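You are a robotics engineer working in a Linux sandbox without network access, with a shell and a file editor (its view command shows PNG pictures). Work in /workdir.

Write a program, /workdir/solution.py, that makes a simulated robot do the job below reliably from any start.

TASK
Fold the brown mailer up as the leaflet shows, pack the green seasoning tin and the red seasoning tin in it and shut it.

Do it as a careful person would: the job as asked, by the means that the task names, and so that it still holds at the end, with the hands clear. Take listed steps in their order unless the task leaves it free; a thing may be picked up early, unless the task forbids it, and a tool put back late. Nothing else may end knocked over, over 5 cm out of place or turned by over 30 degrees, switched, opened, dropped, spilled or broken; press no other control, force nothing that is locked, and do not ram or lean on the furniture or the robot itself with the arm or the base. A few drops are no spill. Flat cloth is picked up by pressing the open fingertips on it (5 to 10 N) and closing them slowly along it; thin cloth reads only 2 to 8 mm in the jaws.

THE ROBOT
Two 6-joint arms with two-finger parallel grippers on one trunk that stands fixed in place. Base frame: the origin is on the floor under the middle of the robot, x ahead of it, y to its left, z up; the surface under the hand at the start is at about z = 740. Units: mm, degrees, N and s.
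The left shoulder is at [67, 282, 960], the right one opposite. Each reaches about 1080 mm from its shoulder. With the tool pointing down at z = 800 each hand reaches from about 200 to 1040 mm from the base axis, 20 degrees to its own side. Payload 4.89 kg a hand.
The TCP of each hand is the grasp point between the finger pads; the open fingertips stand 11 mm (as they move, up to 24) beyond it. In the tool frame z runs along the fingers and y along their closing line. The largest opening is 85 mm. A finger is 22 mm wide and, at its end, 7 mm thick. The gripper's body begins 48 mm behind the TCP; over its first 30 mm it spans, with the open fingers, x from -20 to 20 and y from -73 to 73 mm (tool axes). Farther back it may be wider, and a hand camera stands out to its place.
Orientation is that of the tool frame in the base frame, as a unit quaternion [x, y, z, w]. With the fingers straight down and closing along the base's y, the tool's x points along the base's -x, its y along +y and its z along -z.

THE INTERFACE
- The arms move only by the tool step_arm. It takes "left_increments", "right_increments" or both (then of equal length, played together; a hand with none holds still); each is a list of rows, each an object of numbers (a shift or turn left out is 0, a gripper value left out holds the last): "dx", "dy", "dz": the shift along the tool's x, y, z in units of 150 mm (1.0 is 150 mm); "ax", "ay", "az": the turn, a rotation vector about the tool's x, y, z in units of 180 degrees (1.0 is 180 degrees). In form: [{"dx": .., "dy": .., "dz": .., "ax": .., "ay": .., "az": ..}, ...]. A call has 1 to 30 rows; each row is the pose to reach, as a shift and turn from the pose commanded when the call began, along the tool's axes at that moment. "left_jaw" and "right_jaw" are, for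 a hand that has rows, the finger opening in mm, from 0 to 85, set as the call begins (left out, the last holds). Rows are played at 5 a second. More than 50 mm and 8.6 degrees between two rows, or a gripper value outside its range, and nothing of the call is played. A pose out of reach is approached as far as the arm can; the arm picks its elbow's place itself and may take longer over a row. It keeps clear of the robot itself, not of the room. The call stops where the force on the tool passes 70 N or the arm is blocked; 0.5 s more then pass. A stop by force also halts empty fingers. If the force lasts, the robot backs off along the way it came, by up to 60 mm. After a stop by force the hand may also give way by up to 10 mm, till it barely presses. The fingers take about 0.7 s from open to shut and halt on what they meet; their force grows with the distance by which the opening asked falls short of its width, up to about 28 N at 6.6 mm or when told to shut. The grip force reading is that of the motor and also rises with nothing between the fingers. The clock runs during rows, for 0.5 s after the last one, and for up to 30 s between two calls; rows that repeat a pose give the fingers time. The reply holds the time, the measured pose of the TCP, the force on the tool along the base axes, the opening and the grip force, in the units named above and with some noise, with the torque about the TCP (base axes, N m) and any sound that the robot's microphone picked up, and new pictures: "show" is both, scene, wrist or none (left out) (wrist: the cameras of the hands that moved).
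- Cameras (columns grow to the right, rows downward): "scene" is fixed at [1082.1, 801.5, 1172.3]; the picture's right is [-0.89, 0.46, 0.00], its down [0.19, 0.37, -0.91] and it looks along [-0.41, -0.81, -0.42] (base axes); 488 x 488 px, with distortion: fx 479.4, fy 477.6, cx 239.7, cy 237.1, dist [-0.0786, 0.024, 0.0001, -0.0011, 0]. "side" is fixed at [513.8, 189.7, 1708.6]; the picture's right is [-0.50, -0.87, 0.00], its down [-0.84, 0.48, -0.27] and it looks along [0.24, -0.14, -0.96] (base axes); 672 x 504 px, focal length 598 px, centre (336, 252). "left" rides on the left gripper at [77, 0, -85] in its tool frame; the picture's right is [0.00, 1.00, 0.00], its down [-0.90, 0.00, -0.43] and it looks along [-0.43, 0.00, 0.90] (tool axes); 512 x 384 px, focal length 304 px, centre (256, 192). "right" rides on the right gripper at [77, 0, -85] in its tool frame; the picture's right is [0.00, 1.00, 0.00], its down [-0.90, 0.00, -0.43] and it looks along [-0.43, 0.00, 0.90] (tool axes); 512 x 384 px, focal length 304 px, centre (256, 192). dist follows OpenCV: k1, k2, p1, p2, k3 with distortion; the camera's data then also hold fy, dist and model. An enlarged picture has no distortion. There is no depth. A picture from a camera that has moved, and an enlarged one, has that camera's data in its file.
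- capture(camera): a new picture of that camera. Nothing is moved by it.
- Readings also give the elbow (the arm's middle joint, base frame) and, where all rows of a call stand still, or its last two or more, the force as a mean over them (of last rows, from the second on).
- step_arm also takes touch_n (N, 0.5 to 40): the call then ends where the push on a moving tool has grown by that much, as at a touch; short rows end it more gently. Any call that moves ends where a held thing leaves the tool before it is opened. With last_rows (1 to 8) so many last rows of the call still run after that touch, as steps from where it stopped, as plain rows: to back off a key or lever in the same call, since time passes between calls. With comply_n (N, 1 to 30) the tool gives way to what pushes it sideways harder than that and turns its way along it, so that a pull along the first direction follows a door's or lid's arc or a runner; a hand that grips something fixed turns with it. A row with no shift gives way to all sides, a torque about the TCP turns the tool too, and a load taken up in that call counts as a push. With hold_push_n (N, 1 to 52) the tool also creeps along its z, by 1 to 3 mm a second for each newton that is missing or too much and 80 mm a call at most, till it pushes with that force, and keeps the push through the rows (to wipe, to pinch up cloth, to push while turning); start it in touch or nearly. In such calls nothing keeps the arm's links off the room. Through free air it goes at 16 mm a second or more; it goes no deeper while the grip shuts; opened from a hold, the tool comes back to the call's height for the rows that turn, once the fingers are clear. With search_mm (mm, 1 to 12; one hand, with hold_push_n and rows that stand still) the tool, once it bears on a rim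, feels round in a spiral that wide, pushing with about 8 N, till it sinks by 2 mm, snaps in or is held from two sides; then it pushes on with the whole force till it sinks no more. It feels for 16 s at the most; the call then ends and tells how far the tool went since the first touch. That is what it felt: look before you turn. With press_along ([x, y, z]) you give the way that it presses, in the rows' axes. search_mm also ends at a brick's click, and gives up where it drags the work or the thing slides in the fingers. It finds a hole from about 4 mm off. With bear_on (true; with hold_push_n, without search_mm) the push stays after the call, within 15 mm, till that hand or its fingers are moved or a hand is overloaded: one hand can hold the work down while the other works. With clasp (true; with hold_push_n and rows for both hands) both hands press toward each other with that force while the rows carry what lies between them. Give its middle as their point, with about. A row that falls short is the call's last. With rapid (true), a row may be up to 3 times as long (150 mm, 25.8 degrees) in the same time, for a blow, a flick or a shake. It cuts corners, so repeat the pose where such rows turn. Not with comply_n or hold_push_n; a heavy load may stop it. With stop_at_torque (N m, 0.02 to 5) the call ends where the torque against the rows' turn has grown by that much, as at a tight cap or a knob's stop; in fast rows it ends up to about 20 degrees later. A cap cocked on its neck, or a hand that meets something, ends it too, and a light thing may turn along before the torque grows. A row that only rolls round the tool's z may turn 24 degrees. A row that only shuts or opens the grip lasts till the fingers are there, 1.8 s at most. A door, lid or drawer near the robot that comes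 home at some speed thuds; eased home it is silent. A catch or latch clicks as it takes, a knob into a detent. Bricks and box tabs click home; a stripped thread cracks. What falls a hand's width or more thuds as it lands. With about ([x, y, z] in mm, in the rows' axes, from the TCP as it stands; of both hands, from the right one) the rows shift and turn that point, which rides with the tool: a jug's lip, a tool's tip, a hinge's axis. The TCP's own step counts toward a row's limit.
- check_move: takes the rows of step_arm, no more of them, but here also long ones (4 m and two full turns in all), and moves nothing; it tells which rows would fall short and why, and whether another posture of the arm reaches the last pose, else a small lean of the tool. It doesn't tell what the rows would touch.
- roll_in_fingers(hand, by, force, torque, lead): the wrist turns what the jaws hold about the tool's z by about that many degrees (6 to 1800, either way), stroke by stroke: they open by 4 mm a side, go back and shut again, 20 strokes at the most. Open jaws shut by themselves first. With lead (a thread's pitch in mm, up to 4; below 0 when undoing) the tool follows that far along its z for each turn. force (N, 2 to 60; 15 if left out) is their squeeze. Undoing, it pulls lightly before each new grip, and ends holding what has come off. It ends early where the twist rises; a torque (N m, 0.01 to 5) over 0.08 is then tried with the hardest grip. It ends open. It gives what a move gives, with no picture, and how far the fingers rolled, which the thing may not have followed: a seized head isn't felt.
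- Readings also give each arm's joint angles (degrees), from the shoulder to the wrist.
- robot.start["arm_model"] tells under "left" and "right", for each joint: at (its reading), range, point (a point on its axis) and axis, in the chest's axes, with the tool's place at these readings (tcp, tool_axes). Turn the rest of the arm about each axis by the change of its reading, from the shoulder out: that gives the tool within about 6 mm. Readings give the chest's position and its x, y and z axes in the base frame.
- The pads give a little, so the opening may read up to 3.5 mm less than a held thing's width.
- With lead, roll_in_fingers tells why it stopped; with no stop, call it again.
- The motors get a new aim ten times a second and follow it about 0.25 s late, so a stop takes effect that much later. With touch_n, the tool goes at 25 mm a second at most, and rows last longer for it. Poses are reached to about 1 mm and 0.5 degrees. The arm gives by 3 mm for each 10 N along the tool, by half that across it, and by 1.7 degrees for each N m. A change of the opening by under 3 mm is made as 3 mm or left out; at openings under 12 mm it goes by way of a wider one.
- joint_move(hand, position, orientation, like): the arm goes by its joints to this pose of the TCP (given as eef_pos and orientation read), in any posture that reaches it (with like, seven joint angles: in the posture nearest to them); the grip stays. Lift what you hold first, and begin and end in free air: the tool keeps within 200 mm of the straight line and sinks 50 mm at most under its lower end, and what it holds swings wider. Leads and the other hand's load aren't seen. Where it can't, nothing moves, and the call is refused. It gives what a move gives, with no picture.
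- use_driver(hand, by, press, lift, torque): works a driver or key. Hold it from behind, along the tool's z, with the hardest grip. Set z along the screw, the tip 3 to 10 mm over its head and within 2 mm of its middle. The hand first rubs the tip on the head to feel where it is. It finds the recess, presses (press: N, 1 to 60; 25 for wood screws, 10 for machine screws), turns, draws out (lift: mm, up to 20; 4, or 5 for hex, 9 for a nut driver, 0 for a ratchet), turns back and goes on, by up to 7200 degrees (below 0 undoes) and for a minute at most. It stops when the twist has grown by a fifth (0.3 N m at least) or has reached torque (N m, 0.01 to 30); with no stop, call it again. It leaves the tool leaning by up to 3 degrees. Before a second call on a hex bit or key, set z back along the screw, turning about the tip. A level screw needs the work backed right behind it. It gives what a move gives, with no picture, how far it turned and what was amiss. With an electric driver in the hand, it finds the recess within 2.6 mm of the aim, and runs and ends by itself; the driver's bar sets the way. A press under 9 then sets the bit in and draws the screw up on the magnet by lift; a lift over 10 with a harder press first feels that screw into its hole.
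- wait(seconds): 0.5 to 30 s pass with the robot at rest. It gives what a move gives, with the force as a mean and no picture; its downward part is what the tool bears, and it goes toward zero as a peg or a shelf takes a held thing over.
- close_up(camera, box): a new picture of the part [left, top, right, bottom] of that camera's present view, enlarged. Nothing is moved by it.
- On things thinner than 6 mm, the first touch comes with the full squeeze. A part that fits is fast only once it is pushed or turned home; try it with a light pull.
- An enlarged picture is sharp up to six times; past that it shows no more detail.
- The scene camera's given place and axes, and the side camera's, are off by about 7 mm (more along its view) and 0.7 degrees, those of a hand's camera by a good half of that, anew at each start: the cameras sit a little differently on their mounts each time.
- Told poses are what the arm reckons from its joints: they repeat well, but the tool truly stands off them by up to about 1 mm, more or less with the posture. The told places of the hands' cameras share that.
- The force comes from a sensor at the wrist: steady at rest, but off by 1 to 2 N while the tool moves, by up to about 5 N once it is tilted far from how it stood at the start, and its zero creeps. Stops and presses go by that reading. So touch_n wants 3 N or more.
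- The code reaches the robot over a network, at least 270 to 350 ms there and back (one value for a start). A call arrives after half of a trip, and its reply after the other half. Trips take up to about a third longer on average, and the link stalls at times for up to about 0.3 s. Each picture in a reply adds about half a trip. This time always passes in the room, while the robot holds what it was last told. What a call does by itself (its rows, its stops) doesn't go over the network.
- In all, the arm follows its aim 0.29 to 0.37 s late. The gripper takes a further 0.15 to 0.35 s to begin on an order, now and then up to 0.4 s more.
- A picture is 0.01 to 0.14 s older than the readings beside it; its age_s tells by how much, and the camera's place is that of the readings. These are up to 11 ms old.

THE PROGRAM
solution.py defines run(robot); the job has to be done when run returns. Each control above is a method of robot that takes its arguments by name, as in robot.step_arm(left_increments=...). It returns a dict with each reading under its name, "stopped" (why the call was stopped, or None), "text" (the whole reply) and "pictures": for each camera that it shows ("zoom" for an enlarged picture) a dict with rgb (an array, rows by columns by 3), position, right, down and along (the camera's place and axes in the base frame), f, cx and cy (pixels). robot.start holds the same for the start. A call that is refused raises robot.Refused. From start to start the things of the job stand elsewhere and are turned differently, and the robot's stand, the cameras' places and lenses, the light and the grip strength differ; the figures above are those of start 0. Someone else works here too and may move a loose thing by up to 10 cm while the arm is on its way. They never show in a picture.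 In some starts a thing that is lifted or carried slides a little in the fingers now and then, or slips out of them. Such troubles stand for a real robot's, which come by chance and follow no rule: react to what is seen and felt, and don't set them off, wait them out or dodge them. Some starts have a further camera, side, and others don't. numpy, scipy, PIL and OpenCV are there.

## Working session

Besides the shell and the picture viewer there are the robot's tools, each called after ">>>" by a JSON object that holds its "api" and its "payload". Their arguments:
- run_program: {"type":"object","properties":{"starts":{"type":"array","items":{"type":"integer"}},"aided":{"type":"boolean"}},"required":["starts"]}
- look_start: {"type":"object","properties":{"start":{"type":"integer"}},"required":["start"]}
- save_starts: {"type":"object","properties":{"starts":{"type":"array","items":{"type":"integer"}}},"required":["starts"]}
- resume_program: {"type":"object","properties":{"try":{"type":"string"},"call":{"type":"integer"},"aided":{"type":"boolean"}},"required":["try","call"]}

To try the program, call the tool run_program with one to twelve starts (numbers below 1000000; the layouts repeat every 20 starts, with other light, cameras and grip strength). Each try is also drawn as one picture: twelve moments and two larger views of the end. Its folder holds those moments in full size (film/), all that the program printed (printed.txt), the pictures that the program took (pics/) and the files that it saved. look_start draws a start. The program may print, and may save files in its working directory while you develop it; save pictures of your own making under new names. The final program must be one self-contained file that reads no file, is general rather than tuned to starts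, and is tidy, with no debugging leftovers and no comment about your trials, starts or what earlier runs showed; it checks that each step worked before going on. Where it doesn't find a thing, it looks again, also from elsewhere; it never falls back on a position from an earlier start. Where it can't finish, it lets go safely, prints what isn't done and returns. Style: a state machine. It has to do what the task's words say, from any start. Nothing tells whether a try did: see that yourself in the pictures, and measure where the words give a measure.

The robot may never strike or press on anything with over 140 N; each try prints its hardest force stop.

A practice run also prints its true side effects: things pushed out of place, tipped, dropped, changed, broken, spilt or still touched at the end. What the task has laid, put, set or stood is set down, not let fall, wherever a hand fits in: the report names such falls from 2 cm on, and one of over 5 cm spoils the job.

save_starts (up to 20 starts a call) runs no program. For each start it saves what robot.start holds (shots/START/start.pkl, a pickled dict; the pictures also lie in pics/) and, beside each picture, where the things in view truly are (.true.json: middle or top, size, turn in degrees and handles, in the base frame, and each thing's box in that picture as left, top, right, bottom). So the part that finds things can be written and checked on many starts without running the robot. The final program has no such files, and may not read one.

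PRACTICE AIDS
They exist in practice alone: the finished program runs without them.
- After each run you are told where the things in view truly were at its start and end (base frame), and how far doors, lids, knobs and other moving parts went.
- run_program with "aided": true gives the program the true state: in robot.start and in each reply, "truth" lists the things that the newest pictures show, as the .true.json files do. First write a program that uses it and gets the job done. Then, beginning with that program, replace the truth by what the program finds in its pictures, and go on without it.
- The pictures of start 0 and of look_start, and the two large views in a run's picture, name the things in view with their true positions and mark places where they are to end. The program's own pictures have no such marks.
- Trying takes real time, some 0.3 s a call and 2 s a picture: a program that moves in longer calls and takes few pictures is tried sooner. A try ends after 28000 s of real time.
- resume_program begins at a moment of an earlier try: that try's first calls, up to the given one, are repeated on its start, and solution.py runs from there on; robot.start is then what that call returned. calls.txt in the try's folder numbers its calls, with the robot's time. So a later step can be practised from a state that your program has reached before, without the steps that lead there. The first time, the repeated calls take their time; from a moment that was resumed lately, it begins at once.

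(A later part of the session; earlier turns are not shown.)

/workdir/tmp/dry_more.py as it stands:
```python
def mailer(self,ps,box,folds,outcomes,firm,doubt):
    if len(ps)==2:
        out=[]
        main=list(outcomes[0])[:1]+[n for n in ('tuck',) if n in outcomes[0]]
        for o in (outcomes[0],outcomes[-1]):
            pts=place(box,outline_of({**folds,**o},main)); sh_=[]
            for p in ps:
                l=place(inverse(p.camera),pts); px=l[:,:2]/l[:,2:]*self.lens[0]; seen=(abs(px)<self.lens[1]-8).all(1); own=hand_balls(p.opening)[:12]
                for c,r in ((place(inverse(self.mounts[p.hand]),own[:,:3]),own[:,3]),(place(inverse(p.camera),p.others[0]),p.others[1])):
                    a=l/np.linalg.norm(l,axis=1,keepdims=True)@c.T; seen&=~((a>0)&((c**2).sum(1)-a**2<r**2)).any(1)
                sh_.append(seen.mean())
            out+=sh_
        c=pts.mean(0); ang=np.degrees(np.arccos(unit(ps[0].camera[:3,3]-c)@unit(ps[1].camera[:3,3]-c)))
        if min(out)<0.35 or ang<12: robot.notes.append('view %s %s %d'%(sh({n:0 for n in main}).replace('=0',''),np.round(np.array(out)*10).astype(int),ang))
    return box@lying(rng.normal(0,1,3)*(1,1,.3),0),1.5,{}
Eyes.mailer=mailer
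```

```bash
cd /workdir && cat src/f_plan.py
```

```text
# ---------------------------------------------------------------- where to work

def outline_of(folds, names=PANELS):
    """Points along the edges of the named panels."""
    points, poses = [], panel_poses(folds)
    for name in names:
        corners = np.c_[PANELS[name][3], np.zeros(len(PANELS[name][3]))]
        for a, b in zip(corners, np.roll(corners, 1, 0)):
            points += list(place(poses[name], np.linspace(a, b, int(np.linalg.norm(b - a) / 35) + 1, endpoint=False)))
    return np.array(points)[np.unique(np.round(np.array(points) / 14), axis=0, return_index=True)[1]]


BOARD_OUTLINE = np.array([(x, y, 5) for x in np.linspace(-60, 60, 5) for y in np.linspace(-95, 95, 7)])


def board_block(spot):
    return block(lying(spot), (*-BOARD[:2] / 2, 0), (*BOARD[:2] / 2, BOARD[2] + TIN[2]))


class Stage:
    """What a step needs: a hold, unbroken ways for the working hand, and the table under some points.

    `moving` is how costly it is to move the mailer just before this stage; with None it stays where it is.
    """

    def __init__(self, hold, ways, folds, moving, on_table=()):
        self.hold_name, self.hold, self.ways, self.moving = hold, HOLDS.get(hold), ways, moving
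        self.work = np.concatenate(ways)
        self.held = np.array([self.hold.pose, self.hold.entry]) if hold else np.zeros((0, 4, 4))
        points = [(x, y) for x in (-93, 93) for y in (-54, 54)] + list(on_table)
        if hold:
            points.append(place(self.hold.pose, 20 * Z)[:2])
        self.on_table = np.c_[points, np.zeros(len(points))]
        shape = hand_balls(30)
        hands = place(np.concatenate([self.work, self.held]), shape[:, :3]).reshape(-1, 3)
        self.outline = outline_of(folds)
        balls = np.vstack([np.c_[hands, np.resize(shape[:, 3], len(hands))], np.c_[self.outline, 0 * self.outline[:, 0]]])
        self.low = balls[balls[:, 2] - balls[:, 3] < 60]


def make_stages():
    walls = {"front": 90, "back": 90, "tuck": 20}
    half = {**walls, **{name: 90 for name in BOXED if name[1] == -1}}
    boxed = {**BOXED, "tuck": 20}
    stroke = {name: [edge.at(0, 7, 6), edge.at(edge.angle)] for name, edge in EDGES.items()}
    ears, wing = [ear_way(1), ear_way(-1)], [wing_way(0)]
    side = [stroke["side"], [SIDE_UP[0], SIDE_UP[-1]] + [ROLL[k][0] for k in (0, 3, 5, 7)] + [SQUEEZE @ shift(0, 0, -90)]]
    tuck = [on_tuck(0, 20) @ shift(0, 0, -50)] + [on_tuck(*step) for step in TUCK_OVER[1::2]]
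    lid = [on_lid(*LID_DOWN[0]) @ shift(0, 0, -40), on_lid(*LID_DOWN[-1]), on_lid(*TUCK_IN[-2]), on_lid(*LID_HOME[-1])]
    return {
        "crease front": Stage("floor", [stroke["front"]], {}, None, [(-35, -125)]),
        "crease tuck": Stage("lid", [stroke["tuck"]], {}, 2.0, [(-20, 286)]),
        "back": Stage("flap", [[UNDER_LID[1], UNDER_LID[4], LID_OVER[2], LID_OVER[7], LID_OVER[-1]],
                               [on_wall(1, 58, 45), on_wall(1, 110), on_wall(1, 156)]], {}, 2.0),
        "front": Stage("flap", [[UNDER_FRONT[1], UNDER_FRONT[-1], on_wall(-1, 72), on_wall(-1, 156),
                                 shift(60 * Z) @ on_wall(-1, 72, 12)]], walls, 2.5),
        "first ears": Stage("inside", ears, walls, 2.5),
        "first side": Stage("inside", side, walls, 3.0, [(232, 0)]),
        "second ears": Stage("low wall", ears, half, 0.8),
        "second side": Stage("low wall", side, half, 0.8, [(232, 0)]),
        "second wing": Stage("low wall", wing, boxed, 0.8),
        "first wing": Stage("high wall", wing, boxed, 0.8),
        "tuck": Stage("high wall", [tuck], boxed, 1.0),
        "pack": Stage(None, [np.array([TIN_IN[0], tin_rest(SLOT), tin_rest(-SLOT)]) @ TIN_GRIP], boxed, 1.2),
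        "shut": Stage("edge", [lid], boxed, None),
    }


STAGES = make_stages()


def travel(a, b):
    """The effort of sliding the mailer from each of the spots a to each of the spots b."""
    far = np.linalg.norm(a[:, None, :2] - b[None, :, :2], axis=2)
    turned = abs(wrap(a[:, None, 2] - b[None, :, 2]))
    return np.where(far + turned < 1, 0, 1 + far / 400 + turned / 60)


def circling(leg):
    """Card under two fingers only turns while it slides, so a leg that mostly turns goes in small loops."""
    loops = int((abs(leg[-1, 2] - leg[0, 2]) / 0.25 - np.linalg.norm(np.diff(leg[:, :2], axis=0), axis=1).sum()) / 90 + 0.8)
    if loops < 1:
        return leg
    parts = np.linspace(0, 1, 10 * loops + len(leg))
    spots = np.column_stack([np.interp(parts, np.linspace(0, 1, len(leg)), column) for column in leg.T])
    return spots + 14 * np.column_stack([sin(360 * loops * parts), cos(360 * loops * parts) - 1, 0 * parts])


class Planner:
    """Chooses where the board waits, and for each stage where the mailer lies and which hand works on which side."""

    def __init__(self, rig, table, leaflet):
        self.arms, self.table, self.blocks = rig.arms, table, room_blocks(table, leaflet)
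        self.resting = {hand: rig.balls_at(hand, rig.resting[hand]) for hand in HANDS}
        self.random = np.random.default_rng(1)
        grid = np.mgrid[250:1000:25, -800:800:25].reshape(2, -1).T.astype(float)
        self.grid = grid[inland(table, np.c_[grid, np.full(len(grid), TABLE)]) > 55]
        far = np.max([np.linalg.norm(self.grid - arm.base[:2], axis=1) for arm in rig.arms.values()], axis=0)
        self.spots = np.array([(x, y, yaw) for x, y in self.grid[far < 950] for yaw in range(-180, 180, 15)])
        self.margins = {}

    def reach(self, hand, poses, blocks, opening=30.0):
        """The room that one arm has at poses (any shape x 4 x 4), with its joints and balls."""
        shape = hand_balls(opening)
        joints, room = self.arms[hand].solve(poses)
        centres, radii = self.arms[hand].balls(joints, shape)
        links = slice(len(shape), None)
        room = np.min([room, (distance(centres, blocks) - radii).min(1),
                       (centres[:, links, 2] - radii[links]).min(1) - TABLE,
                       (distance(centres[:, :len(shape)], [TRUNK]) - shape[:, 3]).min(1),
                       apart(centres, radii, *self.resting[other(hand)])], axis=0)
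        size = poses.shape[:-2]
        return room.reshape(size), joints.reshape(size + (6,)), centres.reshape(size + (-1, 3)), radii

    def margin(self, stage, hand, side, spots):
        """The least room (about mm) that a stage has with the mailer at each spot."""
        if len(spots) > 200:
            return np.concatenate([self.margin(stage, hand, side, half) for half in np.array_split(spots, 2)])
        boxes = lying(spots)
        margin = inland(self.table, place(boxes, stage.on_table * (side, 1, 1))).min(1) + 5
        for arm, pose in [(hand, pose) for pose in stage.work] + [(other(hand), pose) for pose in stage.held]:
            left = margin > 0
            margin[left] = np.minimum(margin[left], self.arms[arm].solve(boxes[left] @ sided(pose, side))[1])
        left = margin > 0
        if not left.any():
            return margin
        boxes = boxes[left]
        room, joints, centres, radii = self.reach(hand, boxes[:, None] @ sided(stage.work, side), self.blocks)
        jumps = abs(np.diff(joints[..., 5], axis=1)) > 180
        jumps[:, np.cumsum([len(way) for way in stage.ways])[:-1] - 1] = False
        limits = [margin[left], room.min(1), np.where(jumps.any(1), -99, 99),
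                  distance(place(boxes, stage.outline * (side, 1, 1)), self.blocks).min(1)]
        if stage.hold:
            room, _, holder, _ = self.reach(other(hand), boxes[:, None] @ sided(stage.held, side), self.blocks)
            fingers, rest = slice(0, -len(Arm.LINK_BALLS) - 2), slice(-len(Arm.LINK_BALLS) - 2, None)
            limits += [room.min(1), apart(centres[:, :, rest], radii[rest], holder[:, :1], radii).min(1),
                       apart(centres[:, :, fingers], radii[fingers], holder[:, :1, rest], radii[rest]).min(1)]
        margin[left] = np.min(limits, axis=0)
        return margin

    def off_board(self, stage, side, spots, board):
        """How far a stage keeps from the board."""
        if len(spots) > 200:
            return np.concatenate([self.off_board(stage, side, half, board) for half in np.array_split(spots, 2)])
        points = place(lying(spots), stage.low[:, :3] * (side, 1, 1))
        return (distance(points, [board_block(board)]) - stage.low[:, 3]).min(1) - 10

    def slide(self, outline, start, goal, blocks, margins=(22, 16, 10, 4)):
        """Spots, close together, that lead a thing over the table from start to goal; None if there is no way."""
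        goal = vec(*goal[:2], start[2] + wrap(goal[2] - start[2]))

        def room(spots):
            poses = lying(spots)
            points = place(poses, outline)
            return np.min([distance(points, blocks).min(-1), points[..., 0].min(-1) - 100,
                           inland(self.table, poses[..., :3, 3]) - 45], axis=0)

        given, parts = room(np.array([start, goal])), np.linspace(0, 1, 13)[1:, None]
        for margin in margins:
            ways = np.tile(np.linspace(start, goal, 4), (900, 1, 1))
            amounts = self.random.uniform(0, 1, (899, 1, 1)) * (190, 190, 0.4 * abs(goal[2] - start[2]) + 20)
            ways[1:, 1:3] += self.random.normal(0, 1, (899, 2, 3)) * amounts
            ways = ways[np.argsort(np.linalg.norm(np.diff(ways, axis=1) * (1, 1, 3), axis=2).sum(1))]
            for batch in np.array_split(ways, 30):
                dense = (batch[:, :-1, None] * (1 - parts) + batch[:, 1:, None] * parts).reshape(len(batch), -1, 3)
                off = np.linalg.norm((dense[:, :, None] - (start, goal)) * (1, 1, 3), axis=3)
                good = (room(dense) >= np.minimum(margin, (given - 1 + 0.04 * off).min(2))).all(1)
                if good.any():
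                    return np.vstack([start, dense[good.argmax()]])
        return None

    def parkings(self, board):
        """Places for the board, far from the two arms' common ground, each with a hand that reaches the tins there."""
        spots = np.c_[self.grid, np.full(len(self.grid), board[2])]
        points = place(lying(spots), BOARD_OUTLINE)
        free = (inland(self.table, points).min(1) > 8) & (distance(points, self.blocks).min(1) > 25)
        spots, found = spots[free], []
        for hand in HANDS:
            grips = [[shift(0, y, BOARD[2]) @ turn(Z, yaw) @ TIN_GRIP for yaw in (90, -90)] for y in (-50, 50)]
            grips = np.array(grips + [[BOARD_PRESS, HALF_TURN @ BOARD_PRESS]])
            room = self.reach(hand, lying(spots)[:, None, None] @ grips, self.blocks, 76)[0].max(2).min(1)
            left = spots[room > 25]
            while len(left):
                found.append((left[np.linalg.norm(left[:, :2] - board[:2], axis=1).argmax()], hand))
                left = left[np.linalg.norm(left[:, :2] - found[-1][0][:2], axis=1) > 110]
        return [(spot, hand) for spot, hand in found if 150 < np.linalg.norm(spot[:2] - board[:2]) < 700]

    def sequence(self, margins, start, first):
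        """The cheapest choice of a spot, a hand and a side for each stage, if this side is rolled first."""
        spots, cost, trail = self.spots, 1.5 * travel(start[None], self.spots)[0], []
        for name, margin in margins.items():
            sides = [first] if name.startswith("first") else [-first] if name.startswith("second") else SIDES
            roles = [(hand, side) for hand, side in margin if side in sides]
            choices = np.array([margin[role] for role in roles], float)
            best, before = choices.max(0), np.arange(len(spots))
            if STAGES[name].moving:
                cheap, good = np.argsort(cost)[:80], np.flatnonzero(best > 3)
                total = cost[cheap, None] + STAGES[name].moving * travel(spots[cheap], spots[good])
                better = total.min(0) < cost[good]
                before[good[better]], cost[good[better]] = cheap[total.argmin(0)][better], total.min(0)[better]
            cost = cost + np.where(best > 3, 3 * (1 - np.minimum(best, 40) / 40) ** 2 + 20 / np.clip(best, 1, 40), np.inf)
            trail.append((name, roles, choices, before))
        stations, index = {}, cost.argmin()
        for name, roles, choices, before in reversed(trail):
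            stations[name] = (spots[index], *roles[choices[:, index].argmax()], choices[:, index].max())
            index = before[index]
        return cost.min(), stations

    def plan(self, blank, board):
        """Returns the board's parking spot and, for each stage, (spot, working hand, side, margin)."""
        spots = self.spots
        margins = {name: {role: self.margin(stage, *role, spots) for role in itertools.product(HANDS, SIDES)}
                   for name, stage in STAGES.items()}
        off_home = distance(place(lying(spots), outline_of(SHUT)), [board_block(board)]).min(1) - 5
        margins["shut"] = {role: np.minimum(margin, off_home) for role, margin in margins["shut"].items()}
        plans = []
        for parking, hand in self.parkings(board):
            left = {name: {} for name in STAGES}
            for name, (worker, side) in itertools.product(STAGES, margins["shut"]):
                if name != "pack" or worker == hand:
                    margin = left[name][worker, side] = margins[name][worker, side].astype(np.float16)
                    near = (margin > 3) & (np.linalg.norm(spots[:, :2] - parking[:2], axis=1) < 480)
                    margin[near] = np.minimum(margin[near], self.off_board(STAGES[name], side, spots[near], parking))
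            for first in SIDES:
                cost, stations = self.sequence(left, blank, first)
                if np.isfinite(cost):
                    plans.append((cost + np.linalg.norm(parking[:2] - board[:2]) / 500, parking, stations, left))
        for _, parking, stations, self.margins in sorted(plans, key=lambda entry: entry[0]):
            box = block(lying(stations["shut"][0]), (-95, -56, 0), (95, 56, 68))
            slides = ((BOARD_OUTLINE, board, parking, panel_blocks(lying(blank), {})),
                      (outline_of({}), blank, stations["crease front"][0], [board_block(parking)]),
                      (BOARD_OUTLINE, parking, board, [box]))
            if all(self.slide(shape, a, b, self.blocks + more, [26]) is not None for shape, a, b, more in slides):
                return parking, stations
        raise Trouble("there is no place on the table where both hands can work on the mailer")

    def replan(self, stations, failed, here):
        """New stations for a stage that the arms did not manage at its station, and for the stages after it."""
        spot, hand, side, _ = stations[failed]
        near = (np.linalg.norm(self.spots[:, :2] - spot[:2], axis=1) < 60) & (abs(wrap(self.spots[:, 2] - spot[2])) < 20)
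        self.margins[failed][hand, side][near] = 0
        names = list(STAGES)[list(STAGES).index(failed):]
        cost, new = self.sequence({name: self.margins[name] for name in names}, here, stations["first side"][2])
        return new if np.isfinite(cost) else {}
```

```bash
cd /workdir && sleep 330; cat tmp/dryall.out; cat tmp/smoke.py | head -40; cat mk.py
```

```text
"""Runs the built solution.py offline: real measuring on logged pictures, then a dry run of the whole job."""
import os,sys,pickle,glob
os.makedirs('/tmp/smoke',exist_ok=True); os.chdir('/tmp/smoke')
G={'__name__':'smoke'}; exec(compile(open('/workdir/solution.py').read(),'solution.py','exec'),G); globals().update({k:v for k,v in G.items() if k not in('print','__name__')})
class R: start=pickle.load(open('/workdir/shots/0/start.pkl','rb'))
eyes=Eyes(Rig(R)); L=pickle.load(open('/workdir/runs/065_start9/log.pkl','rb')); dev='absorb' in G
def pic(e):
    p=Picture(e['hand'],dict(e['pic'],rgb=cv2.imdecode(e['pic']['rgb'],1)),e['pose'],e['balls']); p.balance(e['grey']); p.entry=dict(e)
    if dev: absorb(e)
    return p
pick=lambda what,k:[e for e in L if e['what']==what][k]
e=pick('mailer',20); out=[eyes.mailer([pic(e),pic(e)],e['box']@shift(20,0,0),e['folds'],[{'front':90,('inner',1):3},{'front':0}],set(),0)[1]]
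e=pick('board',0); out+=[eyes.board(pic(e),lying(e['spot']),1)[1]]
e=pick('tin',0); out+=[eyes.tin(pic(e),'green',e['tin'],0)[1],eyes.held_tin(pic(pick('held',0)),'green')[1]]
eyes.calibrate([pic(e) for e in L if e.get('calib')],[e for e in L if e.get('calib')][-1]['true_box']); print('plain',np.round(out,2))
text=open('/workdir/tmp/dry.py').read(); exec(text[text.index('import time'):text.index('SEED=int')].replace('Eyes.layout=layout','Eyes.layout=layout'),G); G['SEED']=0
robot=G['Fake'](int(sys.argv[1]) if sys.argv[1:] else 1); init=Job.__init__
def start(self,r): init(self,r); robot.job=self; G['fake_eyes'](int(sys.argv[1]) if sys.argv[1:] else 1,self,robot)
Job.__init__=start
if dev: G['LOG'].clear()
G['run'](robot); print('calls',robot.calls,robot.notes[:4]); dev and print(open('notes.txt').read()[:300],open('notes.txt').read().count('error'))
#!/usr/bin/env python3
"""mk.py final | mk.py [truth] [last=N] [tries=N] [resume=RUN:CALL[:NSTATES],...] [extra dev files]"""
import sys,glob,pickle
a=sys.argv[1:]; o=dict(x.split('=') for x in a if '=' in x)
s=''.join(open(f).read() for f in sorted(glob.glob('/workdir/src/*.py')))
if 'final' not in a:
    r=None
    if 'resume' in o:
        r=[]
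        for one in o['resume'].split(','):
            run,c,*last=one.split(':'); S=pickle.load(open(sorted(glob.glob('/workdir/runs/'+run+'*'))[0]+'/saved.pkl','rb')); k,d=pickle.loads(S[int(c)])
            d.pop('margins',None); d['last']=k+int(last[0]) if last else 99; r.append(pickle.dumps((k,d)))
    s+='\nRESUME=%r\nLAST=%s\nTRIES=%s\nLOUD=%s\n'%(r,o.get('last',99),o.get('tries',4),o.get('loud',int('resume' in o)))+open('/workdir/dev/aid.py').read()
    if 'truth' in a: s+=open('/workdir/dev/truth_eyes.py').read()
    for f in a:
        if '=' not in f and f!='truth': s+=open('/workdir/dev/'+f+'.py').read()
open('/workdir/solution.py','w').write(s); exec(compile(s,'solution.py','exec'),{}); print(len(s.splitlines()),'lines')
```

```bash
cd /workdir && sleep 120; pgrep -f dry.py; cat tmp/dryall.out | cut -c1-260
```

```text
0 39s calls 477 m31 spots 2 []
1 28s calls 491 m22 spots 5 []
2 38s calls 493 m30 spots 3 []
3 33s calls 519 m14 spots 5 []
4 37s calls 477 m37 spots 3 []
5 44s calls 480 m22 spots 2 ['view tu [10 10 10 10] 7']
6 28s calls 504 m15 spots 4 []
7 46s calls 483 m16 spots 4 []
8 43s calls 467 m32 spots 2 []
9 34s calls 475 m25 spots 3 []
10 47s calls 488 m28 spots 3 []
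11 34s calls 495 m33 spots 4 []
12 38s calls 487 m33 spots 4 []
13 36s calls 455 m27 spots 2 []
14 28s calls 470 m31 spots 4 []
15 43s calls 462 m15 spots 2 []
16 35s calls 484 m12 spots 3 []
17 45s calls 490 m32 spots 4 []
18 39s calls 505 m36 spots 4 []
19 42s calls 464 m26 spots 2 []
```

```bash
cd /workdir && rm -rf tmp/src_084 && cp -r src tmp/src_084 && ./mk.py && OMP_NUM_THREADS=1 python3 tmp/smoke.py 2>&1 | tail -8 | cut -c1-200; free -m; df -h /workdir | tail -1; du -sh runs
```

```text
2355 lines
plain [1.5 1.8 1.8 2.3]
calls 491 []
    140 mailer2 q1.50  prior off 21 fr=79(14) i+=0()
    428 held_tin q2.31 [-0.1  8.  -3.9  0.1 -0.1 -0.1]
  park [ 825.  125. -120.] (400,250,-45)r-54 l-49 l-22 l-54 (575,150,-60)l-32 l-34 (500,150,-75)r+38 (550,275,-75)r+42 r+42 l-38 (450,150,-45)l-38 l+38 l-34
  #7 26s 430,621,-56 
  #16 26s 430 0
               total        used        free      shared  buff/cache   available
Mem:            3984         374        3487          13         349        3610
Swap:              0           0           0
/dev/vda        252G  4.0G   78G   5% /
2.3G	runs
```

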